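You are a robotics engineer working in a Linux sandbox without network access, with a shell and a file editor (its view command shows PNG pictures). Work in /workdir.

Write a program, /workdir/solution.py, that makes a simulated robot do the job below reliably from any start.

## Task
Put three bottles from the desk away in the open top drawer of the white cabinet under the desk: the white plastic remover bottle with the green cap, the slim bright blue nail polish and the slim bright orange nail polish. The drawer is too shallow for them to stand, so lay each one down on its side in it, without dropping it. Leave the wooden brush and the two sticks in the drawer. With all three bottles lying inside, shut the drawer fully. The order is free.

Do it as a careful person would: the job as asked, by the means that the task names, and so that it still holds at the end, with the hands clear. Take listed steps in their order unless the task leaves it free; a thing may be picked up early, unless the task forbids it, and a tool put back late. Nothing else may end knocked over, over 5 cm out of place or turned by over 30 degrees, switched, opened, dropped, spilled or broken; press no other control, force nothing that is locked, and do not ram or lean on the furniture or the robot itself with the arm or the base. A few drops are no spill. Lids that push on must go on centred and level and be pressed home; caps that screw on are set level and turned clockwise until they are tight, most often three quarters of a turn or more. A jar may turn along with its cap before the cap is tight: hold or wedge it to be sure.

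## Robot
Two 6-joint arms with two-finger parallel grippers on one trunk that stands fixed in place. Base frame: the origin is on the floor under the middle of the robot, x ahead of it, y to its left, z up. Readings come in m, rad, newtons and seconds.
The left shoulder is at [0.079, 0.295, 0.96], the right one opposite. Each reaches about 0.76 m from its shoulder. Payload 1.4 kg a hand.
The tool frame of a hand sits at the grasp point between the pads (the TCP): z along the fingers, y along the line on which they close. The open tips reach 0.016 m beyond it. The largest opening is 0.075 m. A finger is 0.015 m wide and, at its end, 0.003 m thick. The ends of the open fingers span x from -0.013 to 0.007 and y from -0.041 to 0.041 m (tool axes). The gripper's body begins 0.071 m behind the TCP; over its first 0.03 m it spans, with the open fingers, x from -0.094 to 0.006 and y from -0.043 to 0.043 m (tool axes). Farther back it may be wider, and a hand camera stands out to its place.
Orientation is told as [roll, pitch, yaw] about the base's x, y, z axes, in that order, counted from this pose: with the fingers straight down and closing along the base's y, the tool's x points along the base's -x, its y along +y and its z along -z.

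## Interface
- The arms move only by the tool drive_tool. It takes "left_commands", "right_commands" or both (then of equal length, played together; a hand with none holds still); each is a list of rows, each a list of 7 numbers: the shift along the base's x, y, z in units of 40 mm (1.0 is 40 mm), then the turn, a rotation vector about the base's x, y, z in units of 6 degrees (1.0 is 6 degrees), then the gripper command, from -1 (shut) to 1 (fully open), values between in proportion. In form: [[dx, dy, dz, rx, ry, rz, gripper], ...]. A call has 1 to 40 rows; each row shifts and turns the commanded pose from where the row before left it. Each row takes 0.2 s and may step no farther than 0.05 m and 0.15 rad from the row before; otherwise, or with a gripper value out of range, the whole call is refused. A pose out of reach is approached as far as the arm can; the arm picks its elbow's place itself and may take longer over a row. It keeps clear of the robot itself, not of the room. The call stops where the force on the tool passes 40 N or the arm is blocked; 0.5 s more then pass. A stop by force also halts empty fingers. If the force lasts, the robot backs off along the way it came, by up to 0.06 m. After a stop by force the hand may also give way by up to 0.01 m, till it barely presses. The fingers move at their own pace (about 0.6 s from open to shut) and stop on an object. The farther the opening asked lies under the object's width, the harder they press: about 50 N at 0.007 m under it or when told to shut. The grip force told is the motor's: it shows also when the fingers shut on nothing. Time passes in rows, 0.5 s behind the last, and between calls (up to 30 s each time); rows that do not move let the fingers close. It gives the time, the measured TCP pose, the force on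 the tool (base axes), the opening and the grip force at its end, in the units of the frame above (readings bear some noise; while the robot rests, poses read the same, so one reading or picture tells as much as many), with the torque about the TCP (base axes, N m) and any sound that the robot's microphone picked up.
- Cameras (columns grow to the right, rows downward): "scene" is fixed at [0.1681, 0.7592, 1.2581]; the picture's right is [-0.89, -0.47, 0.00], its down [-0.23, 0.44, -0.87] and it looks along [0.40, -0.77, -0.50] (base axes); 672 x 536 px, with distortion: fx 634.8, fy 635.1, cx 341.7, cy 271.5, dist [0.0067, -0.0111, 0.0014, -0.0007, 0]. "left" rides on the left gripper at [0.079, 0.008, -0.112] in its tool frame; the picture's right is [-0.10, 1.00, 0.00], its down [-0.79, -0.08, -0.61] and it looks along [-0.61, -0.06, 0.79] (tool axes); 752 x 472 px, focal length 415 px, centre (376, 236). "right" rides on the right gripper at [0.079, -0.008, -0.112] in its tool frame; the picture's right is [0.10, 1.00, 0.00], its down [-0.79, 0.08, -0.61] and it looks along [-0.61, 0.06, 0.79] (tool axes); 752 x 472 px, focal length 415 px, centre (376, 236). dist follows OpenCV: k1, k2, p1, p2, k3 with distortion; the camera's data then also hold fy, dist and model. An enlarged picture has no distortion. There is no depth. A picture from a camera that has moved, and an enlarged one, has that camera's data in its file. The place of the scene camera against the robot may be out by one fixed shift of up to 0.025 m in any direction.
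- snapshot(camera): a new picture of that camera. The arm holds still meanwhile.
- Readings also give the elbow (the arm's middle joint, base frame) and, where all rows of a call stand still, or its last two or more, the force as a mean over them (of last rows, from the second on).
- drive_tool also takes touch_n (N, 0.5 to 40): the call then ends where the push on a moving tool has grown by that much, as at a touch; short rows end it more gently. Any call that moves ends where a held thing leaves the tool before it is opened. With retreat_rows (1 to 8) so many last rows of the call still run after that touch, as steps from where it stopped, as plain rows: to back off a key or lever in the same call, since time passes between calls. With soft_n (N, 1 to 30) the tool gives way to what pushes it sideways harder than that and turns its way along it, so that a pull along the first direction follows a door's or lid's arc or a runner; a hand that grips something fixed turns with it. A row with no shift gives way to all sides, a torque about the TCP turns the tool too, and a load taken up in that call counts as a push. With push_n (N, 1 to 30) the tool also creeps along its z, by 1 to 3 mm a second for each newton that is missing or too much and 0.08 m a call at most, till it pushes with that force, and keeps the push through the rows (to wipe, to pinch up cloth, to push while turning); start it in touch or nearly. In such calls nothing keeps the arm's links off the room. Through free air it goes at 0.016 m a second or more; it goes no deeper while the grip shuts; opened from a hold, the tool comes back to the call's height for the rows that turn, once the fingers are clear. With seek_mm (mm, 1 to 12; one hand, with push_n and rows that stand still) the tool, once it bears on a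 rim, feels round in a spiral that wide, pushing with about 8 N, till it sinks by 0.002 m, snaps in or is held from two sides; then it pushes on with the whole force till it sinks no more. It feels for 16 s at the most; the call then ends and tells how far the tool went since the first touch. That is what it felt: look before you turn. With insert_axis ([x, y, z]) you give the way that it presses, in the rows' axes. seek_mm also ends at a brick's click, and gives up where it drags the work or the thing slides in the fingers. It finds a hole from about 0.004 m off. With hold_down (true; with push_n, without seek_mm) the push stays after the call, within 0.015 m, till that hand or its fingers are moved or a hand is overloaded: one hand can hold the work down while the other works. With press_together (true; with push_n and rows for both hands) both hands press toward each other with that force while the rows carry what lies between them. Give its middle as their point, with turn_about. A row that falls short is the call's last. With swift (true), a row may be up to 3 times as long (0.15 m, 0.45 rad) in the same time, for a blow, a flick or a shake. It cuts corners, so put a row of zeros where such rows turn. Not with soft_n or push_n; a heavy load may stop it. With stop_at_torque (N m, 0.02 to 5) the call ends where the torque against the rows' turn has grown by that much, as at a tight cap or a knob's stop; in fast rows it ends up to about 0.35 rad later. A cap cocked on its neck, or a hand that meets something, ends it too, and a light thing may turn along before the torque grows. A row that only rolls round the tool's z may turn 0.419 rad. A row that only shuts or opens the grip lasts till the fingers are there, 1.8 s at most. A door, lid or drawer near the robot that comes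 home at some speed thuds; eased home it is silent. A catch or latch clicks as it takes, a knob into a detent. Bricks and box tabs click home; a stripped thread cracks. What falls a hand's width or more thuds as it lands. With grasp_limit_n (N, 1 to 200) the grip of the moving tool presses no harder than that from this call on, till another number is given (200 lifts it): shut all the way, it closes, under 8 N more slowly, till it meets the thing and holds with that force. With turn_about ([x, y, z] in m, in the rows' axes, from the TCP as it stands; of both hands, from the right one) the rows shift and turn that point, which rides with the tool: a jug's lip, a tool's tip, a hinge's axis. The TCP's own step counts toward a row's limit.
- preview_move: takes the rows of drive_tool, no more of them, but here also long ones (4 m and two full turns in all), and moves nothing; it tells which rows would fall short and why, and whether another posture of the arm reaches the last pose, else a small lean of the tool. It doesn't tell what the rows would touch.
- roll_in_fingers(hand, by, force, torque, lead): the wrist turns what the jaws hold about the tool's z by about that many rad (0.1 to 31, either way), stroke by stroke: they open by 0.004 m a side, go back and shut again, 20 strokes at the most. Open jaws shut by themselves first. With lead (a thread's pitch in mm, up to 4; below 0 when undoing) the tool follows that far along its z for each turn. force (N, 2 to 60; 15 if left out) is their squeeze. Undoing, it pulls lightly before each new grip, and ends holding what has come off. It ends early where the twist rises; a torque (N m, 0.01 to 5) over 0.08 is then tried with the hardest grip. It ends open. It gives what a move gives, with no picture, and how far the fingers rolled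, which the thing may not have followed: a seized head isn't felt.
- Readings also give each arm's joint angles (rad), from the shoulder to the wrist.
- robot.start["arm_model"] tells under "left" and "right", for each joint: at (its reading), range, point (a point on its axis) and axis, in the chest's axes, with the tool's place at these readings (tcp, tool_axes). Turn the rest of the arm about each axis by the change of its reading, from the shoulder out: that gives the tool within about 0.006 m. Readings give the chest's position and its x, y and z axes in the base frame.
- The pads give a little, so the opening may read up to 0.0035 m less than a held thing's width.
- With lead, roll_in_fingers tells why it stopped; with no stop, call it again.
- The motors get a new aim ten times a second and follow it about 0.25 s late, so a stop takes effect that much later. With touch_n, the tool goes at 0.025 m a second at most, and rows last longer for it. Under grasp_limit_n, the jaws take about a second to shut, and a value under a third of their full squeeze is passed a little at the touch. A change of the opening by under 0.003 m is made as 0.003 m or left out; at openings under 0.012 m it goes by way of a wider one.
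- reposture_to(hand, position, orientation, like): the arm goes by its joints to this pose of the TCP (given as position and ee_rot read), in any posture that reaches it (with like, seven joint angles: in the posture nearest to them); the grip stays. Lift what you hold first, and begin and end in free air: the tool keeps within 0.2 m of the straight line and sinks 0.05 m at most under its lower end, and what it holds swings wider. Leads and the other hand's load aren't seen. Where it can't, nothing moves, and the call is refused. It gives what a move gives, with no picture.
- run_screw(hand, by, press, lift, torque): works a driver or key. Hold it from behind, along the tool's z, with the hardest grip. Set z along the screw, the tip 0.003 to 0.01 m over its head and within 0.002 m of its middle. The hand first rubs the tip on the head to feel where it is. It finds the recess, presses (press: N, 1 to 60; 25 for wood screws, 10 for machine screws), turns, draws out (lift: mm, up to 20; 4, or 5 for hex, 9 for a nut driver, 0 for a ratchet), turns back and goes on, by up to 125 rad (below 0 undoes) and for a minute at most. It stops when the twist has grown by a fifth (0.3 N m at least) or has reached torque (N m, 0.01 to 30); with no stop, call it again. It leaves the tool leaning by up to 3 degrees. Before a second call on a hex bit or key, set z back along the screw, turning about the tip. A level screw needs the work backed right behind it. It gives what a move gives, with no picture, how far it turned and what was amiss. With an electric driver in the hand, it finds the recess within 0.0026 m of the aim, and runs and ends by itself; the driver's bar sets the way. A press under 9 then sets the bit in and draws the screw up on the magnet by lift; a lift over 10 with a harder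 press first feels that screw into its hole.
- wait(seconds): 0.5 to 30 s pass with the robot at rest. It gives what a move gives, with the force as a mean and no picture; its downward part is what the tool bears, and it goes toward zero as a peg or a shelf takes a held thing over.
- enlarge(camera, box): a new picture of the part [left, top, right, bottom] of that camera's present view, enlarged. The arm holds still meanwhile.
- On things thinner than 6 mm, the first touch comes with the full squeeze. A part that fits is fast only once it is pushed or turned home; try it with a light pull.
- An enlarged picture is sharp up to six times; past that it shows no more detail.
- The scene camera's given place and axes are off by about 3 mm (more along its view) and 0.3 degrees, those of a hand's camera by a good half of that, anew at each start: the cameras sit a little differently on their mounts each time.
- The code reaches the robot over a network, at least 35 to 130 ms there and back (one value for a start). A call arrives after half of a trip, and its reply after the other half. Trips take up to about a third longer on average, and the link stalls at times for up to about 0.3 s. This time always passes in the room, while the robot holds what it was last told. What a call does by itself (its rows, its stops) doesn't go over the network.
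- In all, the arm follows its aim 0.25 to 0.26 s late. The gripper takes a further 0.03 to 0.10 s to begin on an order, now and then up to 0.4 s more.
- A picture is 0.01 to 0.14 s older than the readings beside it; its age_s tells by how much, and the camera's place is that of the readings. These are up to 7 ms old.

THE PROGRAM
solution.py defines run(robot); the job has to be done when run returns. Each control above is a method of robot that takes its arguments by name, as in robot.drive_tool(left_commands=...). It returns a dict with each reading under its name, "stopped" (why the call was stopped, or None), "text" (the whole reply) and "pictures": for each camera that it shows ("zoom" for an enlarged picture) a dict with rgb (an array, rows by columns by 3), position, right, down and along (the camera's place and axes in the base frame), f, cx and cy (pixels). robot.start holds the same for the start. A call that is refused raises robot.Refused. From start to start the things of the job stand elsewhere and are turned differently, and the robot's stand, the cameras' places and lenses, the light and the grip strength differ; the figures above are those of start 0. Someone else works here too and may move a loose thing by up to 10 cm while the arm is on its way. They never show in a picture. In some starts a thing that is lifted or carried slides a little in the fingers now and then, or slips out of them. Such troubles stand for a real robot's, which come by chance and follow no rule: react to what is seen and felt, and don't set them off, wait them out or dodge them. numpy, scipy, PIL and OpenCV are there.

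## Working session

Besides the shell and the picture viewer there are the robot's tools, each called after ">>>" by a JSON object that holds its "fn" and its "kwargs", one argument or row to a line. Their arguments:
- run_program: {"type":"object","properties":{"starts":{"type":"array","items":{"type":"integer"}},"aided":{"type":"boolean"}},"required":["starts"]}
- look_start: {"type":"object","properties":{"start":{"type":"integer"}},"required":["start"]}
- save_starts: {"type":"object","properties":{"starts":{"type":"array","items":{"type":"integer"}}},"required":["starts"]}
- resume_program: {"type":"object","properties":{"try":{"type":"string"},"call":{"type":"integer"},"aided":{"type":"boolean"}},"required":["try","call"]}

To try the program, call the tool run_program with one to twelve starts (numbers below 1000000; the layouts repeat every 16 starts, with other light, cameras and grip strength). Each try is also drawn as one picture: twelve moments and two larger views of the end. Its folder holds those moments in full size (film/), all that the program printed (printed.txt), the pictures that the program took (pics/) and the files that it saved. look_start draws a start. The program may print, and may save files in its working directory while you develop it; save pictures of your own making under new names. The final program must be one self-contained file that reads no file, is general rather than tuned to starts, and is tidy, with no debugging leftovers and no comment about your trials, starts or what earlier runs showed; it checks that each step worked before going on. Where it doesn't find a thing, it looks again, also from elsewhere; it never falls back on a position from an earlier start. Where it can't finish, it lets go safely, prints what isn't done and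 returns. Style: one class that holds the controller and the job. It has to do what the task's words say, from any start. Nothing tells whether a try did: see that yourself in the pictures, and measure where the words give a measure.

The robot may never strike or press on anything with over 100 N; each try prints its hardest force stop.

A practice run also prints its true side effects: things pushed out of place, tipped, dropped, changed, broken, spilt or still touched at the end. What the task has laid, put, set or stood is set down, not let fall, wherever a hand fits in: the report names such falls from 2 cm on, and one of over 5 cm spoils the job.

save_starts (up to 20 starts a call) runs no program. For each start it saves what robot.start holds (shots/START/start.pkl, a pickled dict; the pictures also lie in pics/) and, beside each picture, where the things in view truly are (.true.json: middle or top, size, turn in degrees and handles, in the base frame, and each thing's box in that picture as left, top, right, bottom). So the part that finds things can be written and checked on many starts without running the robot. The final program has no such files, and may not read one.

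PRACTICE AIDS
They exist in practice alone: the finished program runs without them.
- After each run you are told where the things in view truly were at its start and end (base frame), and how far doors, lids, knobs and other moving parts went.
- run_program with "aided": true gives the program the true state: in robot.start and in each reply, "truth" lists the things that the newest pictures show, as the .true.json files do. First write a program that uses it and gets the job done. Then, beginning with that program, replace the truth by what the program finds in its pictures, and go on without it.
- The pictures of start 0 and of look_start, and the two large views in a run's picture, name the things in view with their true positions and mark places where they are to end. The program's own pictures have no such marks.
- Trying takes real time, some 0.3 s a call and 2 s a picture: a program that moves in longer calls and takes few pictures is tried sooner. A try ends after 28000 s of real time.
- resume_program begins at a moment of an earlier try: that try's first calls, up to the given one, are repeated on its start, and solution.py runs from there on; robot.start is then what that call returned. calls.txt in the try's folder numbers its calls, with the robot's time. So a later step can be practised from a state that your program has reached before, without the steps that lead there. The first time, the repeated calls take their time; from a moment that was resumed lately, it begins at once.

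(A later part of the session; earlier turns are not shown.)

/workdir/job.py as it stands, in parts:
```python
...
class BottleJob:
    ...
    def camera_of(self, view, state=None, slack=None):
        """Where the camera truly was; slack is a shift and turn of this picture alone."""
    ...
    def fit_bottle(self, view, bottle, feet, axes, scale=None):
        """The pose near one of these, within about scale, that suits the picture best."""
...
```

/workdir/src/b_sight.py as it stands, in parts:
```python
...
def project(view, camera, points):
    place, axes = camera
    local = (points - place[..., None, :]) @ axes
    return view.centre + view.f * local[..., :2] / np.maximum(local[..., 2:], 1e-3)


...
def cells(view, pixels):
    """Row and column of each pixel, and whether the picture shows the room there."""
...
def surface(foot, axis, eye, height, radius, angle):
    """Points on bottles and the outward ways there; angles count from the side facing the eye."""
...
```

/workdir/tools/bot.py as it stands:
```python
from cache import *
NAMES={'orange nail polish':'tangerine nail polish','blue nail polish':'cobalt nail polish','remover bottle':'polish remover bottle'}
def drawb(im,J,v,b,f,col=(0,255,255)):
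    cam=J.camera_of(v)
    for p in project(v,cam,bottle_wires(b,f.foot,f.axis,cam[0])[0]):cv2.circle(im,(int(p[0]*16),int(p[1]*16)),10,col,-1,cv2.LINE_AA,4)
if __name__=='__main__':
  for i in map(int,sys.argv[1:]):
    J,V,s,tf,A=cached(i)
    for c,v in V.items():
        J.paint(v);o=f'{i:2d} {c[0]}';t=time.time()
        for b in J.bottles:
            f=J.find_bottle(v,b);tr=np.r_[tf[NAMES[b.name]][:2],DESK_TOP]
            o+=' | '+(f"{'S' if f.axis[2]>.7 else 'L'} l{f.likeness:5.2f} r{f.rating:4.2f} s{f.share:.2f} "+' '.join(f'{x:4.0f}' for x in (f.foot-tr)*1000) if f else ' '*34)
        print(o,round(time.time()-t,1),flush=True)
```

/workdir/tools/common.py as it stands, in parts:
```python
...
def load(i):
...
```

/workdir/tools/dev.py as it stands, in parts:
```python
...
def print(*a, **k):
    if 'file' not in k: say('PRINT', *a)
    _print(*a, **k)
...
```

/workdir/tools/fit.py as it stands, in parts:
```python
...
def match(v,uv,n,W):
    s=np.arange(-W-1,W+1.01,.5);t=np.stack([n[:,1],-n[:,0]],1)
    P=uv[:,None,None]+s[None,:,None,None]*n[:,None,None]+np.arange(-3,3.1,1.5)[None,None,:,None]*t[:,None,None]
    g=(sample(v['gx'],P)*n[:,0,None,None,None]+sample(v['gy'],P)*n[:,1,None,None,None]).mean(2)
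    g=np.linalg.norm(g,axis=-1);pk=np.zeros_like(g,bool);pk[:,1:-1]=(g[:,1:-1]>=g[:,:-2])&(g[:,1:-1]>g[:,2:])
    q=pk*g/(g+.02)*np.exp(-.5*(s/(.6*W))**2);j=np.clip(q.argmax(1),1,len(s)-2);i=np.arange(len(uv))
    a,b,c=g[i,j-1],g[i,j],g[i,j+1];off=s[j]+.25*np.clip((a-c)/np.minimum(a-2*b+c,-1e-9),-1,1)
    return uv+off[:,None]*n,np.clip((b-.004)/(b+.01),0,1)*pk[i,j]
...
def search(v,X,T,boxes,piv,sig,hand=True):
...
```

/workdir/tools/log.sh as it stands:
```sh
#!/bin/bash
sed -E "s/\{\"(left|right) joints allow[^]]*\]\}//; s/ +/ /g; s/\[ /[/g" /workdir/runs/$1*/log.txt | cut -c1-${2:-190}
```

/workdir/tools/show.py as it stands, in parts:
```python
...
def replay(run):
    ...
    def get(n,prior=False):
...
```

```bash
cd /workdir && tools/log.sh 014_start32 200 | awk '/pic1[4-9] /{p=1} /pic19 /{exit} p' | grep -vE "oran|blue C|blue O|remo [CO]|contents" | cut -c1-200 | head -70; ls runs/014_start37/pics | head -40 | tr '\n' ' '; head -c 1200 tools/see.py
```

```text
 LOOK scene pic14 (5.8s) merit 33 hits 346 share 0.68 prior 0.0 out 299.3 tool moved 
PLAN (11s) blue nail polish left cost 2.39 slant 80 foot [30.3 -0. 13.5] op 0.062 gm 15 | bed [-64.2 -67. ] hd -120 tilt 6 lean 27 m 20 fall 4 place [-63.4 -58.3 514.4]
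TAKE real 611s
 route left (2.2s) to [-88.5 -59. 593. ] q [-32. 74. 95. -17. 4. 84.] clear [126. 120. 115. 92. 60. 61. 47. 22. 15.]
 #63 t219 l n24 d [150.1 -82.6 -275.1] at [-86.4 -58.5 592.7] F [0.5, -1.1, 0.4] op 63.2 g0.0 
 LOOK left pic15 (3.9s) merit 18 hits 150 share 0.58 prior 1.0 out 299.3 tool moved [-4.4 3.2 -0. ]
 blue unconf L l0.81/1.00 r1.33 s0.39 [-48.1 -48.6 504.6] [-47 -85 23]
 route left (0.5s) to [-86.6 -66.4 582.3] q [-35. 78. 90. -17. -1. 80.] clear [17. 18. 21. 24. 26. 27. 27. 27. 27.]
 #65 t224 l n4 d [1. -10.6 -11.6] at [-87.5 -68. 580.5] F [0.7, 0.4, 0.2] op 45.2 g0.0 
 LOOK left pic16 (2.7s) merit 15 hits 123 share 0.61 prior 0.7 out 299.4 tool moved [1.4 0.5 -0.8]
 slide to [-75.1 -74. 544.8]
 #67 t229 l n7 d [10.9 -4.1 -35.6] at [-75.2 -73.9 545.7] F [-3.8, 3.3, 5.0] op 45.2 g0.2 
 LOOK left pic17 (4.3s) merit 13 hits 108 share 0.66 prior 0.5 out 299.4 tool moved [-1.1 0.2 0.3]
 slide to [-68.8 -76.6 522.3]
 #69 t233 l n6 d [7.2 -2.8 -23.6] at [-66.7 -75.8 522.5] F [-2.8, 1.4, 4.6] op 45.2 g0.0 
 #70 t235 l n4 d [-2.3 -3.1 3.6] at [-72.2 -75. 520.2] F [1.8, 0.2, 0.6] op 45.2 g0.0 
 #71 t236 l n4 d [8.4 -1.1 4.7] at [-67.9 -75.2 522.3] F [-0.7, 1.4, -0.1] op 45.2 g0.1 
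 slide to [-64.6 -79.5 507.7]
 #72 t238 l n5 d [-4. -3.6 -21.8] at [-59.5 -82.5 519.4] F [-5.3, 4.4, 9.8] op 45.2 g0.1 
 #73 t239 l n4 d [-2.7 3.5 -10.4] at [-50.7 -81.8 518.8] F [-6.8, 2.8, 13.5] op 45.0 g0.0 
 #74 t241 l n4 d [-23.4 4.6 -14.2] at [-52.4 -83.9 518.7] F [0.7, 1.7, 10.4] op 44.8 g0.1 
 #75 t242 l n4 d [-10.5 5.4 -8.2] at [-52.1 -82.7 517.8] F [-6.8, 3.9, 16.9] op 44.8 g0.2 
 #76 t243 l n4 d [-15.3 3.9 -8.6] at [-53.5 -83.8 517.6] F [-1.1, 1.7, 15.2] op 44.6 g0.0 
 #77 t245 l n4 d [-12.5 5.1 -7.5] at [-54.5 -83.2 517. ] F [-4.1, 4.5, 18.6] op 44.4 g0.1 
 #78 t246 l n4 d [-11.6 4.6 -6.7] at [-54.7 -83.2 516.7] F [-0.9, 1.3, 18.9] op 44.4 g0.1 
 #79 t249 l n2 d [0. 0. 0.] at [-60.4 -80.6 511.8] F [-1.9, 2.9, 17.7] op 24.8 g15.5 {'grasp_limit_n': 18} 
 slide to [-64.9 -77.4 545. ]
 #81 t252 l n7 d [11.7 -7.1 45.6] at [-94.7 -75.2 514.3] F [2.8, -1.6, 0.1] op 24.8 g14.6 
 #82 t253 l n6 d [38.8 -3.2 30.2] at [-97. -64.8 516.3] F [1.9, -0.5, -3.6] op 24.8 g14.8 
 #83 t255 l n6 d [28.3 -9.7 25.6] at [-76.5 -68.8 536.9] F [2.0, -1.2, -3.4] op 24.8 g14.5 
 #84 t256 l n4 d [13.1 -12.1 10.3] at [-65.2 -77.3 545.4] F [-0.9, 0.1, -3.0] op 24.8 g14.8 
LAY_DOWN real 720s
 route left (0.6s) to [-91.3 -48.5 607.3] q [-35. 73. 93. -11. -6. 80.] clear [17. 23. 39. 47. 54. 54. 43. 31. 28.]
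 #85 t260 l n9 d [-28.4 32.4 59.2] at [-92.5 -47.9 606.9] F [-0.2, -0.4, -1.6] op 24.8 g14.9 
 LOOK left pic18 (3.5s) merit 17 hits 132 share 0.63 prior 0.3 out 299.3 tool moved [-1.9 0.2 0.1]
 grip was [31.4 -0. 9.3] [-100. -0. -0.]
 grip L l0.77/0.85 r1.67 s0.75 [-74.9 -19.5 598.9] [-39 -91 -12] now [32.7 0.3 10.7] [-100. -0. 8.]
 REBED bed [-61.4 -66.4] hd -115 tilt 3 lean 33 m 19 fall 2 place [-64.7 -55.6 515.8]
SET_DOWN real 731s
 slide to [-76.1 -46.8 551.5]
 #87 t265 l n9 d [12.4 4.7 -65.7] at [-73.2 -47.5 556. ] F [-3.1, 1.5, 6.3] op 24.8 g15.1 
 #88 t266 l n4 d [-7.1 -0.8 -6.3] at [-77.4 -47.1 549.3] F [-1.8, 1.5, 2.5] op 24.8 g14.6 
 slide to [-64.7 -55.6 529.8]
 #89 t268 l n6 d [12.2 -8.2 -19.5] at [-64.2 -55.9 530.2] F [-2.3, 1.2, 2.7] op 24.8 g15.0 
 #90 t270 l n4 d [2.5 0.2 -4.2] at [-62. -55.7 525.1] F [-2.9, 1.5, 5.0] op 24.8 g15.4 
 #91 t271 l n4 d [-3.7 1.4 -7.6] at [-66.3 -55.3 518.1] F [-2.8, 1.8, 3.1] op 24.8 g14.8 
 #92 t272 l n4 d [2.9 -1.4 -4.4] at [-62.6 -57.8 514.8] F [-4.9, 2.7, 6.4] op 24.8 g15.5 
 #93 t274 l n4 d [-2.3 4. -7.6] at [-59.9 -57.1 514.2] F [-4.4, 2.2, 8.6] op 24.8 g15.1 
 #94 t275 l n4 d [-3.7 -0.9 -6. ] at [-56.6 -59.6 514. ] F [-6.0, 3.8, 11.3] op 24.8 g14.8 
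 #95 t276 l n1 d [6. -3.2 13.6] at [-58.2 -59.6 515.1] F [3.0, -2.0, -3.5] op 24.8 g15.0 
 #96 t277 l n2 d [0. 0. 0.] at [-59.3 -58.6 515. ] F [3.3, -1.9, -3.3] op 25.0 g5.9 {'grasp_limit_n': 3} 
 #97 t278 l n2 d [0. 0. 0.] at [-55.4 -61. 518.7] F [2.5, -0.9, -2.3] op 38.0 g0.1 
 slide to [-83.8 -38.8 607.8]
 #98 t281 l n13 d [-22.7 20.6 98.3] at [-93.2 -33.2 600.9] F [2.5, -2.2, -4.8] op 38.0 g0.1 
 #99 t283 l n4 d [9.5 -7.8 4.8] at [-83.4 -39.7 608.3] F [-0.6, -0.8, -3.1] op 38.0 g0.1 
SURVEY real 782s
 route left (0.8s) to [-242.7 27.6 849.2] q [-26. 26. 103. 52. 1. -15.] clear [20. 37. 71. 71. 89. 112. 112. 124. 127.]
 #100 t288 l n24 d [-167.5 68.5 241.4] at [-242.6 27.4 849.2] F [-6.6, 3.2, -0.4] op 75.0 g0.0 
000_left.json 000_left.png 000_right.json 000_right.png 000_scene.json 000_scene.png 004_right.json 004_right.png 005_scene.json 005_scene.png 008_right.json 008_right.png 011_right.json 011_right.png 014_right.json 014_right.png 024_right.json 024_right.png 044_right.json 044_right.png 045_scene.json 045_scene.png 048_right.json 048_right.png 050_right.json 050_right.png 053_right.json 053_right.png 057_right.json 057_right.png 058_scene.json 058_scene.png 061_right.json 061_right.png 063_right.json 063_right.png 067_right.json 067_right.png 078_right.json 078_right.png # see.py run:pic[p] ...: overlay of the replayed state (p: before the fit)
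from rerun import *
ims=[]
for a in sys.argv[1:]:
    J,v,p,r=kept(a.rstrip('pr'),a.endswith('p'));J.wires=[w[::2] for w in J.wires]
    im=overlay(J,v,p['rgb']) if not a.endswith('r') else np.clip(255*(p['rgb'][:,:,::-1]/255.)**.7,0,255).astype(np.uint8).copy()
    for b in J.bottles:
        if b.foot is not None and not a.endswith('r'):drawb(im,J,v,b,b,(0,0,255))
    cv2.putText(im,a,(5,25),0,.7,(0,255,255),2);ims.append(im)
tile(ims,min(len(ims),2 if len(ims)<=6 else 3),'/workdir/view/a.png',(752,472) if len(ims)<=6 else (564,354))
```

```bash
cd /workdir && tools/log.sh 014_start32 200 | awk '/pic11 /{p=1} /pic15 /{exit} p' | grep -vE "oran|remo [CO]|contents|slide" | cut -c1-170 | head -50; python - <<'E'
import pickle
rec=pickle.load(open('/workdir/runs/014_start32/rec.pkl','rb'))
for r in rec[11:20]:
    print(r['n'],r['cam'],[(t['centre'],{k:v for k,v in t.items() if k in('turned','tilt','axis','turn')}) for t in r['truth'] if t['name']=='cobalt nail polish'])
print([t for t in rec[12]['truth'] if t['name']=='cobalt nail polish'])
E
```

```text
 LOOK left pic11 (5.3s) merit 6 hits 40 share 0.88 prior 0.1 out 299.3 tool moved [-0.5 0.1 0.8]
 blue CONF S l0.46/0.65 r1.27 s0.83 [52. -51.8 740.2] [0 1 100]
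 #40 t152 l n6 d [21.1 3.3 -10.9] at [34.7 -50.6 774.9] F [-3.8, 1.1, 2.2] op 63.0 g0.2 
 #41 t154 l n5 d [15. -0.7 -5. ] at [50.3 -50.5 767.6] F [-3.5, 1.1, 3.1] op 63.0 g0.1 
 #42 t155 l n4 d [0.4 -4.5 15.4] at [48.4 -52.5 768.3] F [4.0, -1.3, -3.1] op 63.0 g0.0 
 #43 t157 l n4 d [5.3 3.2 3.9] at [51.5 -50.5 770.3] F [-1.3, 0.6, -3.0] op 63.0 g0.1 
 #44 t160 l n2 d [0. 0. 0.] at [52.5 -50.8 771.9] F [-0.8, 0.9, 0.6] op 25.0 g13.9 {'grasp_limit_n': 18} 
 #46 t163 l n6 d [-14.6 -1.7 23.1] at [39.7 -51.7 793.1] F [4.4, -1.9, -4.9] op 25.0 g15.2 
 #47 t164 l n4 d [9.5 2.8 14. ] at [42.8 -48.3 799.1] F [1.2, -1.7, -4.0] op 25.0 g15.3 
LAY_DOWN real 502s
 route left (0.7s) to [-93.2 -56.9 607.2] q [-35. 72. 95. -12. -2. 81.] clear [31. 48. 97. 84. 78. 84. 74. 37. 24.]
 #48 t172 l n33 d [-144.6 -6.2 -209.4] at [-90.3 -60.5 610.6] F [-1.9, -0.7, 4.1] op 25.0 g15.1 
 LOOK left pic12 (5.7s) merit 15 hits 124 share 0.64 prior 1.0 out 299.4 tool moved [-4.3 1.4 -1.3]
 grip was [31.1 -0. 7.5] [-97. -0. -26.]
 grip L l0.74/0.79 r1.46 s0.80 [-77. -36.5 599.3] [-55 -78 29] now [27.8 0.4 10.8] [-95. 0. -30.]
 REBED bed [-72.3 -75.3] hd -126 tilt 15 lean 28 m 19 fall 10 place [-67.7 -66.6 514.2]
SET_DOWN real 531s
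 #50 t179 l n10 d [13.7 1.2 -59.1] at [-79.8 -60.4 551.6] F [-2.9, 1.6, 3.6] op 25.0 g15.2 
 #51 t180 l n6 d [11.1 -5.5 -23.6] at [-66.7 -67.6 527.5] F [-3.0, 2.5, 3.8] op 25.0 g15.3 
 #52 t182 l n4 d [1.2 -1.8 -5.1] at [-67. -67.4 521.6] F [-2.2, 1.7, 3.2] op 25.0 g15.0 
 #53 t183 l n4 d [-2.8 1.7 -7.3] at [-67.5 -67.3 516.2] F [-1.6, 1.6, 2.8] op 25.0 g14.8 
 #54 t185 l n4 d [-0.1 0.4 -5.9] at [-64.7 -68.1 513.9] F [-4.1, 1.0, 4.9] op 25.0 g14.5 
 #55 t186 l n4 d [0.6 -0.7 -4.7] at [-62.4 -69.5 513.5] F [-5.0, 3.1, 7.5] op 25.0 g14.9 
 #56 t187 l n1 d [-0.6 0.3 10.7] at [-63.7 -69. 514.6] F [3.7, -3.2, -4.3] op 25.0 g14.2 
 #57 t188 l n2 d [0. 0. 0.] at [-63.6 -68.8 514.4] F [3.4, -2.7, -3.4] op 25.2 g7.0 {'grasp_limit_n': 3} 
 #58 t189 l n2 d [0. 0. 0.] at [-60.2 -70.4 517.2] F [2.5, -3.5, -2.7] op 37.2 g0.1 
 #59 t192 l n13 d [-21.3 6.9 103.9] at [-93.9 -54. 609.8] F [3.6, -1.5, -3.1] op 37.2 g0.0 
SURVEY real 570s
 route left (2.0s) to [-242.7 27.6 849.2] q [-26. 26. 103. 52. 1. -15.] clear [22. 36. 72. 94. 84. 109. 107. 122. 126.]
 #60 t198 l n23 d [-150.1 82.4 245.3] at [-243.5 28.4 850.3] F [3.6, -1.9, -2.8] op 75.0 g0.0 
 LOOK left pic13 (2.9s) merit 41 hits 288 share 0.81 prior 0.1 out 299.3 tool moved [-0.2 -1.1 1.2]
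 LOOK scene pic14 (5.8s) merit 33 hits 346 share 0.68 prior 0.0 out 299.3 tool moved 
 blue CONF L l1.00/1.00 r2.36 s0.61 [-48.9 -47.5 505.9] [-51 -83 23]
 blue OK L l1.00/1.00 r2.45 s0.73 [-45.8 -51.3 502.3] [-45 -89 1]
 blue CONF L l1.00/1.00 r2.26 s0.46 [-48.9 -52.9 505.2] [-57 -79 24]
 blue OK L l1.00/1.00 r2.23 s0.60 [-45. -51.7 502.1] [-46 -89 0]
PLAN (11s) blue nail polish left cost 2.39 slant 80 foot [30.3 -0. 13.5] op 0.062 gm 15 | bed [-64.2 -67. ] hd -120 tilt 6 lean 27 m 20 fall 4 place [-63.4 -58.3 514.4]
TAKE real 611s
 route left (2.2s) to [-88.5 -59. 593. ] q [-32. 74. 95. -17. 4. 84.] clear [126. 120. 115. 92. 60. 61. 47. 22. 15.]
 #63 t219 l n24 d [150.1 -82.6 -275.1] at [-86.4 -58.5 592.7] F [0.5, -1.1, 0.4] op 63.2 g0.0 
12 left [([0.486, 0.061, 0.608], {'tilt': 75})]
13 left [([0.519, 0.042, 0.503], {'tilt': 90})]
14 scene [([0.519, 0.042, 0.503], {'tilt': 90})]
15 left [([0.519, 0.042, 0.503], {'tilt': 90})]
16 left [([0.519, 0.042, 0.503], {'tilt': 90})]
17 left [([0.519, 0.042, 0.503], {'tilt': 90})]
18 left [([0.494, 0.073, 0.595], {'tilt': 100})]
19 left [([0.542, 0.058, 0.503], {'tilt': 90})]
20 scene [([0.542, 0.058, 0.503], {'tilt': 90})]
[{'name': 'cobalt nail polish', 'centre': [0.519, 0.042, 0.503], 'size': [0.026, 0.025, 0.058], 'yaw': 155.0, 'tilt': 90, 'foot_top_z': [0.485, 0.521]}]
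```

>>> {"fn": "save_starts", "kwargs": {
  "starts": [32]
}}

```text
shots/32: start.pkl, pics/000_scene.true.json, pics/000_right.true.json, pics/000_left.true.json
```

```bash
cd /workdir/tools && export OMP_NUM_THREADS=1 OPENBLAS_NUM_THREADS=1 && cat multi.py | head -30; cat show.py | head -40; sed -n '/^def paint_maps/,/^def bottle_wires/p;/^def likeness/,$p' ../src/b_sight.py
```

```text
from show import *
# multi.py run:pic ... ; draws model and last known poses (red)
ims=[]
for a in sys.argv[1:]:
    run,n=a.split(':');get,rec=replay(run);J,v,p,r=get(int(n));im=cv2.cvtColor(p['rgb'],cv2.COLOR_RGB2BGR) if False else overlay(J,v,p['rgb'])
    for b in J.bottles:
        if J.grip and J.grip.bottle is b and v.camera in SIDE:
            g=J.grip;pl,ax=J.tool(g.hand,v.joints);drawb(im,J,v,b,SimpleNamespace(foot=pl+ax@g.foot,axis=ax@g.axis),(0,0,255))
        elif b.foot is not None:drawb(im,J,v,b,b,(0,0,255))
    cv2.putText(im,a,(5,25),0,.7,(0,255,255),2);ims.append(im)
tile(ims,min(len(ims),2 if len(ims)<=6 else 3),'/workdir/view/a.png',(752,472) if len(ims)<=6 else (564,354))
from bot import *
import glob
def replay(run):
    d=glob.glob(f'/workdir/runs/{run}*')[0];rec=pickle.load(open(d+'/rec.pkl','rb'));i=int(d.split('start')[-1].split('_')[0])
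    s=load(0)[0];files=sorted(f for f in glob.glob(d+'/pics/*.png') if not f.split('/')[-1].startswith('000'))
    def get(n,prior=False):
        r=next(r for r in rec if r['n']==n);J=BottleJob(SimpleNamespace(start=s));J.mounts=r['mounts'];J.reading=r['reading'];J.whites=r['whites']
        J.state,J.spread=r['prior'] if prior else (r['state'],r['spread'])
        f=files[n-1];assert r['cam'] in f.split('/')[-1] or 'zoom' in f,(f,r['cam'])
        p=dict(r['pic'],rgb=cv2.imread(f)[:,:,::-1].copy());v=J.view_of(r['cam'],p)
        if not prior:v.slack=r['slack']
        for b,(foot,axis) in zip(J.bottles,r['bottles']):b.foot,b.axis=foot,axis
        J.contents=[SimpleNamespace(**c) for c in r['contents']]
        if r['grip']:J.grip=SimpleNamespace(bottle=next(b for b in J.bottles if b.name==r['grip'][0]),foot=r['grip'][1],axis=r['grip'][2],hand=r['cam'])
        J.paint(v);return J,v,p,r
    return get,rec
if __name__=='__main__':
    get,rec=replay(sys.argv[1]);ims=[]
    for n in map(int,sys.argv[2:]):
        J,v,p,r=get(n);im=overlay(J,v,p['rgb'])
        if J.grip and v.camera in SIDE:
            g=J.grip;pl,ax=J.tool(g.hand,v.joints);drawb(im,J,v,g.bottle,SimpleNamespace(foot=pl+ax@g.foot,axis=ax@g.axis),(0,0,255))
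        for b in J.update_bottles(v):drawb(im,J,v,b,b)
        cv2.putText(im,str(n),(5,25),0,.8,(0,255,255),2);ims.append(im)
    tile(ims,min(len(ims),2 if len(ims)<=6 else 3),'/workdir/view/a.png',(752,472) if len(ims)<=6 else (564,354))
def paint_maps(view, white):
    """For each paint, how well every place of the picture matches it, from 0 to 1."""
    light, warm, green = cv2.split(view.colours - white.astype(np.float32))

    def ramp(value, low, high):
        return np.clip((value - low) / (high - low), 0, 1)

    return {"orange": ramp(warm, 0.7, 1.0),
            "blue": ramp(warm, -0.3, -0.6) * ramp(green, 0.18, 0.08),
            "green": ramp(green, 0.08, 0.18) * ramp(warm, -0.1, -0.25),
            "black": ramp(light, -0.9, -1.3) * ramp(np.abs(warm), 0.6, 0.35),
            "white": ramp(light, -1.4, -1.0) * ramp(np.abs(warm - 0.1), 0.4, 0.25),
            "wood": ramp(warm, 0.12, 0.3) * ramp(warm, 1.15, 0.95)}


def surface(foot, axis, eye, height, radius, angle):
    """Points on bottles and the outward ways there; angles count from the side facing the eye."""
    front = eye - foot
    front = unit(front - axis * (front * axis).sum(axis=-1, keepdims=True))
    outward = (np.cos(angle)[..., None] * front[..., None, :]
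               + np.sin(angle)[..., None] * np.cross(axis, front)[..., None, :])
    middle = foot[..., None, :] + height[:, None] * axis[..., None, :]
    return middle + radius[:, None] * outward, outward


def bottle_wires(bottle, foot, axis, eye):
def likeness(view, camera, bottle, foot, axis, solids):
    """How well the paints suit a bottle at each pose, from -1 to 1, and how much of it shows."""
    probes = []
    for paint, part in zip(bottle.paints, (bottle.body, bottle.cap)):
        heights, radii = np.array(part).T
        height = heights[0] + np.linspace(0.18, 0.88, 16) * np.ptp(heights)
        radius, angle = np.interp(height, heights, radii), 0.7 * np.sin(2.4 * np.arange(16))
        probes.append((paint, 0.45 if paint == bottle.colour else 0.25, height, radius, angle))
        if paint == bottle.colour:
            probes.append((paint, -0.3, height, radius + 0.006, np.tile([-1.57, 1.57], 8)))
    total = in_sight = 0
    for paint, weight, *probe in probes:
        points = surface(foot, axis, camera[0], *probe)[0]
        row, column, shown = cells(view, project(view, camera, points))
        shown &= ~hidden(camera[0], points, solids)
        total = total + weight * ((2 * view.paints[paint][row, column] - 1) * shown).mean(axis=-1)
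        in_sight = in_sight + abs(weight) * shown.mean(axis=-1)
    return total, in_sight
```

View /workdir/runs/014_start37/pics/053_right.png

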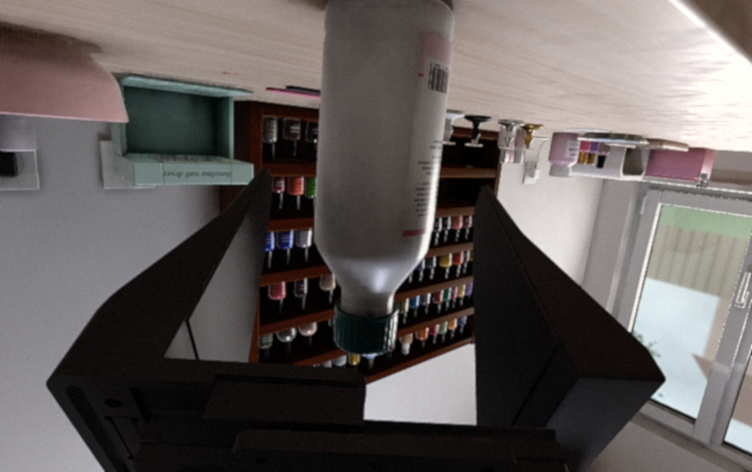

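```bash
cd /workdir && python - <<'E'
import re,glob,numpy as np,pickle
rows=[];F={}
for d in sorted(glob.glob('runs/01[34]_*')):
    ph=None;pic=None
    for l in open(d+'/log.txt'):
        m=re.match(r'([A-Z_]+) real',l)
        if m:ph=m[1]
        m=re.search(r'LOOK (\w+) pic(\d+)',l)
        if m:pic=m[1][0]+m[2]
        m=re.search(r'(\w+) (unconf|CONF) ([SL]) l([-\d.]+)/([\d.]+) r([-\d.]+) s([\d.]+)',l)
        if m:rows.append((d[5:8]+':'+d.split('start')[1],pic,ph,m[1],m[2],m[3],float(m[4])/max(float(m[5]),.01),float(m[5]),float(m[7]),' / ' in l))
        m=re.search(r' F \[([^]]*)\]',l)
        if m:F.setdefault(ph,[]).append(np.linalg.norm(eval(m[1])))
for k,v in F.items():print(k,len(v),np.percentile(v,[50,90,99,100]).round(1))
c=[r for r in rows if r[4]=='CONF'];print(len(c),np.percentile([r[6]+r[8] for r in c],[0,1,5,50]))
u=[r for r in rows if r[4]=='unconf'];print(len(u))
for r in u:
    if r[6]+r[8]>.55 and r[2]=='TAKE' or .5<r[6]+r[8]<1:print(*r[:4],r[5],'%.2f %.2f %.2f'%r[6:9],'rival' if r[9] else '')
E
```

```text
SURVEY 143 [ 3.6  8.4 11.2 11.9]
TAKE 573 [ 5.6 10.3 17.4 19.6]
LAY_DOWN 101 [3.5 7.1 8.3 9.7]
SET_DOWN 657 [ 5.6 10.7 14.2 15.5]
PUSH_DRAWER 343 [ 6.1 13.  23.1 26.9]
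BACK_OFF 1 [4.1 4.1 4.1 4.1]
666 [0.93       1.11       1.28968085 1.57561825]
50
013:22 r7 TAKE remo S 0.30 0.83 0.49 
013:9 r6 TAKE remo S 0.33 0.64 0.69 
014:32 l15 TAKE blue L 0.81 1.00 0.39 
014:34 r5 TAKE blue S 0.36 0.25 0.82 rival
014:35 r10 TAKE remo S 0.33 0.60 0.80 
014:36 l20 LAY_DOWN blue L 0.08 0.48 0.50 
014:37 r11 TAKE remo S 0.30 1.00 0.73 
014:46 r7 TAKE oran S 0.32 0.19 0.74 
014:46 s10 SURVEY remo L 0.10 1.00 0.63 
014:46 s12 SURVEY remo L 0.10 1.00 0.65 
014:46 s18 SURVEY remo L 0.10 1.00 0.65 
014:46 s20 SURVEY remo L 0.10 1.00 0.65 
014:46 s26 SURVEY blue L 0.32 1.00 0.46 
014:46 s26 SURVEY remo L 0.10 1.00 0.63 
```

```bash
cd /workdir/tools && export OMP_NUM_THREADS=1 OPENBLAS_NUM_THREADS=1 && sed -n '/^def make_view/,/^def mask_gripper/p' ../src/b_sight.py | head -40; cat > /tmp/cap.py <<'E'
import sys;sys.path.insert(0,'/workdir/tools')
from show import *
for a in sys.argv[1:]:
    run,n=a.split(':');get,rec=replay(run);J,v,p,r=get(int(n));b=J.bottles[2];cam=J.camera_of(v)
    f=J.fit_bottle(v,b,b.foot[None],b.axis[None])
    pts=surface(f.foot,f.axis,cam[0],np.linspace(.121,.134,16),np.full(16,.0137),.7*np.sin(2.4*np.arange(16)))[0]
    px=project(v,cam,pts);row,col,sh=cells(v,px);c=v.colours[row,col]-J.whites[v.camera]
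    rgb=p['rgb'][np.clip(px[:,1].astype(int),0,471),np.clip(px[:,0].astype(int),0,671)]
    print(a,sh.sum(),'rgb',np.median(rgb,0),'lwg',np.median(c,0).round(2),c.std(0).round(2),'white',J.whites[v.camera].round(2),'l %.2f'%f.likeness)
E
python /tmp/cap.py 014_start37:11 014_start37:10 014_start37:9 013_start22:7 013_start9:6 014_start35:10 014_start46:10 014_start46:9 2>&1 | sed 's/  */ /g'
```

```text
def make_view(picture):
    """A picture without distortion, with its log colours and their gradients."""
    rgb, f = picture["rgb"], picture["f"]
    centre = np.array([picture["cx"], picture["cy"]]) - 0.5
    if picture.get("dist") is not None:
        lens, plain = (np.array([[f, 0, centre[0]], [0, fy, centre[1]], [0, 0, 1]])
                       for fy in (picture["fy"], f))
        rgb = cv2.undistort(rgb, lens, np.array(picture["dist"], float), None, plain)
    red, green, blue = cv2.split(np.log(cv2.GaussianBlur(rgb.astype(np.float32), (0, 0), 1) + 20))
    colours = np.dstack([(red + green + blue) / 3, red - blue, green - (red + blue) / 2])
    axes = np.stack([picture[name] for name in ("right", "down", "along")], axis=1)
    return SimpleNamespace(
        f=f, centre=centre, colours=colours, free=np.ones(rgb.shape[:2], bool),
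        gx=cv2.Sobel(colours, -1, 1, 0) / 8, gy=cv2.Sobel(colours, -1, 0, 1) / 8,
        place=np.array(picture["position"], float), axes=Rotation.from_matrix(axes).as_matrix())


def project(view, camera, points):
    place, axes = camera
    local = (points - place[..., None, :]) @ axes
    return view.centre + view.f * local[..., :2] / np.maximum(local[..., 2:], 1e-3)


def project_edges(view, camera, points, tangents):
    """Pixels of edge points, and the edges' normals in the picture."""
    pixels = project(view, camera, points)
    along = unit(project(view, camera, points + 1e-3 * tangents) - pixels)
    return pixels, along[..., ::-1] * [-1, 1]


def cells(view, pixels):
    """Row and column of each pixel, and whether the picture shows the room there."""
    height, width = view.free.shape
    column = np.clip(pixels[..., 0] + 0.5, 0, width - 1).astype(int)
    row = np.clip(pixels[..., 1] + 0.5, 0, height - 1).astype(int)
    inside = (column > 3) & (column < width - 4) & (row > 3) & (row < height - 4)
    return row, column, inside & view.free[row, column]


def hidden(eye, points, solids):
014_start37:11 16 rgb [ 9. 17.5 16.5] lwg [-1.6 -0.2 0.1] [0.3 0.1 0. ] white [ 5.2 -0.1 -0. ] l 0.30
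014_start37:10 16 rgb [ 9. 20.5 19.5] lwg [-1.5 -0.2 0.2] [0.3 0.1 0.1] white [ 5.2 -0.1 -0. ] l 0.71
014_start37:9 16 rgb [ 8.5 21.5 21. ] lwg [-1.6 -0.3 0.2] [0.1 0. 0. ] white [ 5.2 -0.1 -0. ] l 1.00
013_start22:7 16 rgb [46. 66.5 72.5] lwg [-0.9 -0.2 0.1] [0.3 0.3 0.1] white [ 5.1 -0.2 -0. ] l 0.26
013_start9:6 16 rgb [35.5 55.5 61. ] lwg [-0.7 -0.2 0.1] [0.4 0.4 0.2] white [ 5.1 -0.1 -0. ] l 0.21
014_start35:10 7 rgb [19. 16.5 16. ] lwg [-1.4 0.3 -0. ] [0.2 0.1 0. ] white [ 5. -0.2 -0. ] l 0.20
014_start46:10 16 rgb [50.5 55.5 64. ] lwg [-0.8 -0. -0. ] [0. 0. 0.] white [ 5.1 -0.2 -0. ] l 0.10
014_start46:9 16 rgb [14.5 59. 67. ] lwg [-1. -0.7 0.3] [0.2 0.2 0.1] white [ 5.2 -0.1 -0. ] l 0.95
```

```bash
cd /workdir && python - <<'E'
import re,glob,numpy as np
res=[];errs=[]
num=lambda s:np.array(list(map(float,s.split())))
for d in sorted(glob.glob('runs/01[34]_*')):
    L=open(d+'/log.txt').read().split('\n');bed=None;tgt=None;seq=[]
    for i,l in enumerate(L):
        m=re.search(r'REBED.* m (\d+) fall (-?\d+) place \[([^]]*)\]',l)
        if m:bed=num(m[3]);mg=int(m[1])
        if "'grasp_limit_n': 3}" in l:
            p=num(re.search(r'at \[([^]]*)\]',L[i-2])[1]);res.append((*(p-bed),mg,d[5:]))
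        if not l.startswith('   #'):
            if len(seq)>2:errs.append((d[5:],seq))
            seq=[];m=re.search(r'slide to \[([^]]*)\]',l);tgt=num(m[1]) if m else None
        elif tgt is not None and 'grasp_limit' not in l and len(seq)<7:
            seq.append(round(np.linalg.norm(num(re.search(r'at \[([^]]*)\]',l)[1])-tgt)))
a=np.array([r[:4] for r in res]);print(len(a),'dz',np.percentile(a[:,2],[0,5,50,95,100]).round(1),'dxy',np.percentile(np.hypot(a[:,0],a[:,1]),[50,95,100]).round(1),'margin',np.percentile(a[:,3],[0,5,50]))
print([e for e in errs if min(e[1][:3])>4])
E
```

```text
55 dz [-13.1 -10.   -0.1   4.7   6. ] dxy [5.1 9.  9.9] margin [14. 15. 19.]
[('013_start20', [5, 11, 8, 11, 6, 7, 4]), ('014_start32', [13, 18, 17, 16, 15, 14, 14]), ('014_start32', [43, 45, 17, 1]), ('014_start37', [6, 8, 7, 3, 3]), ('014_start37', [5, 5, 5, 1]), ('014_start39', [5, 10, 10, 5, 4, 9, 2]), ('014_start42', [6, 9, 6, 1, 5, 9, 10])]
```

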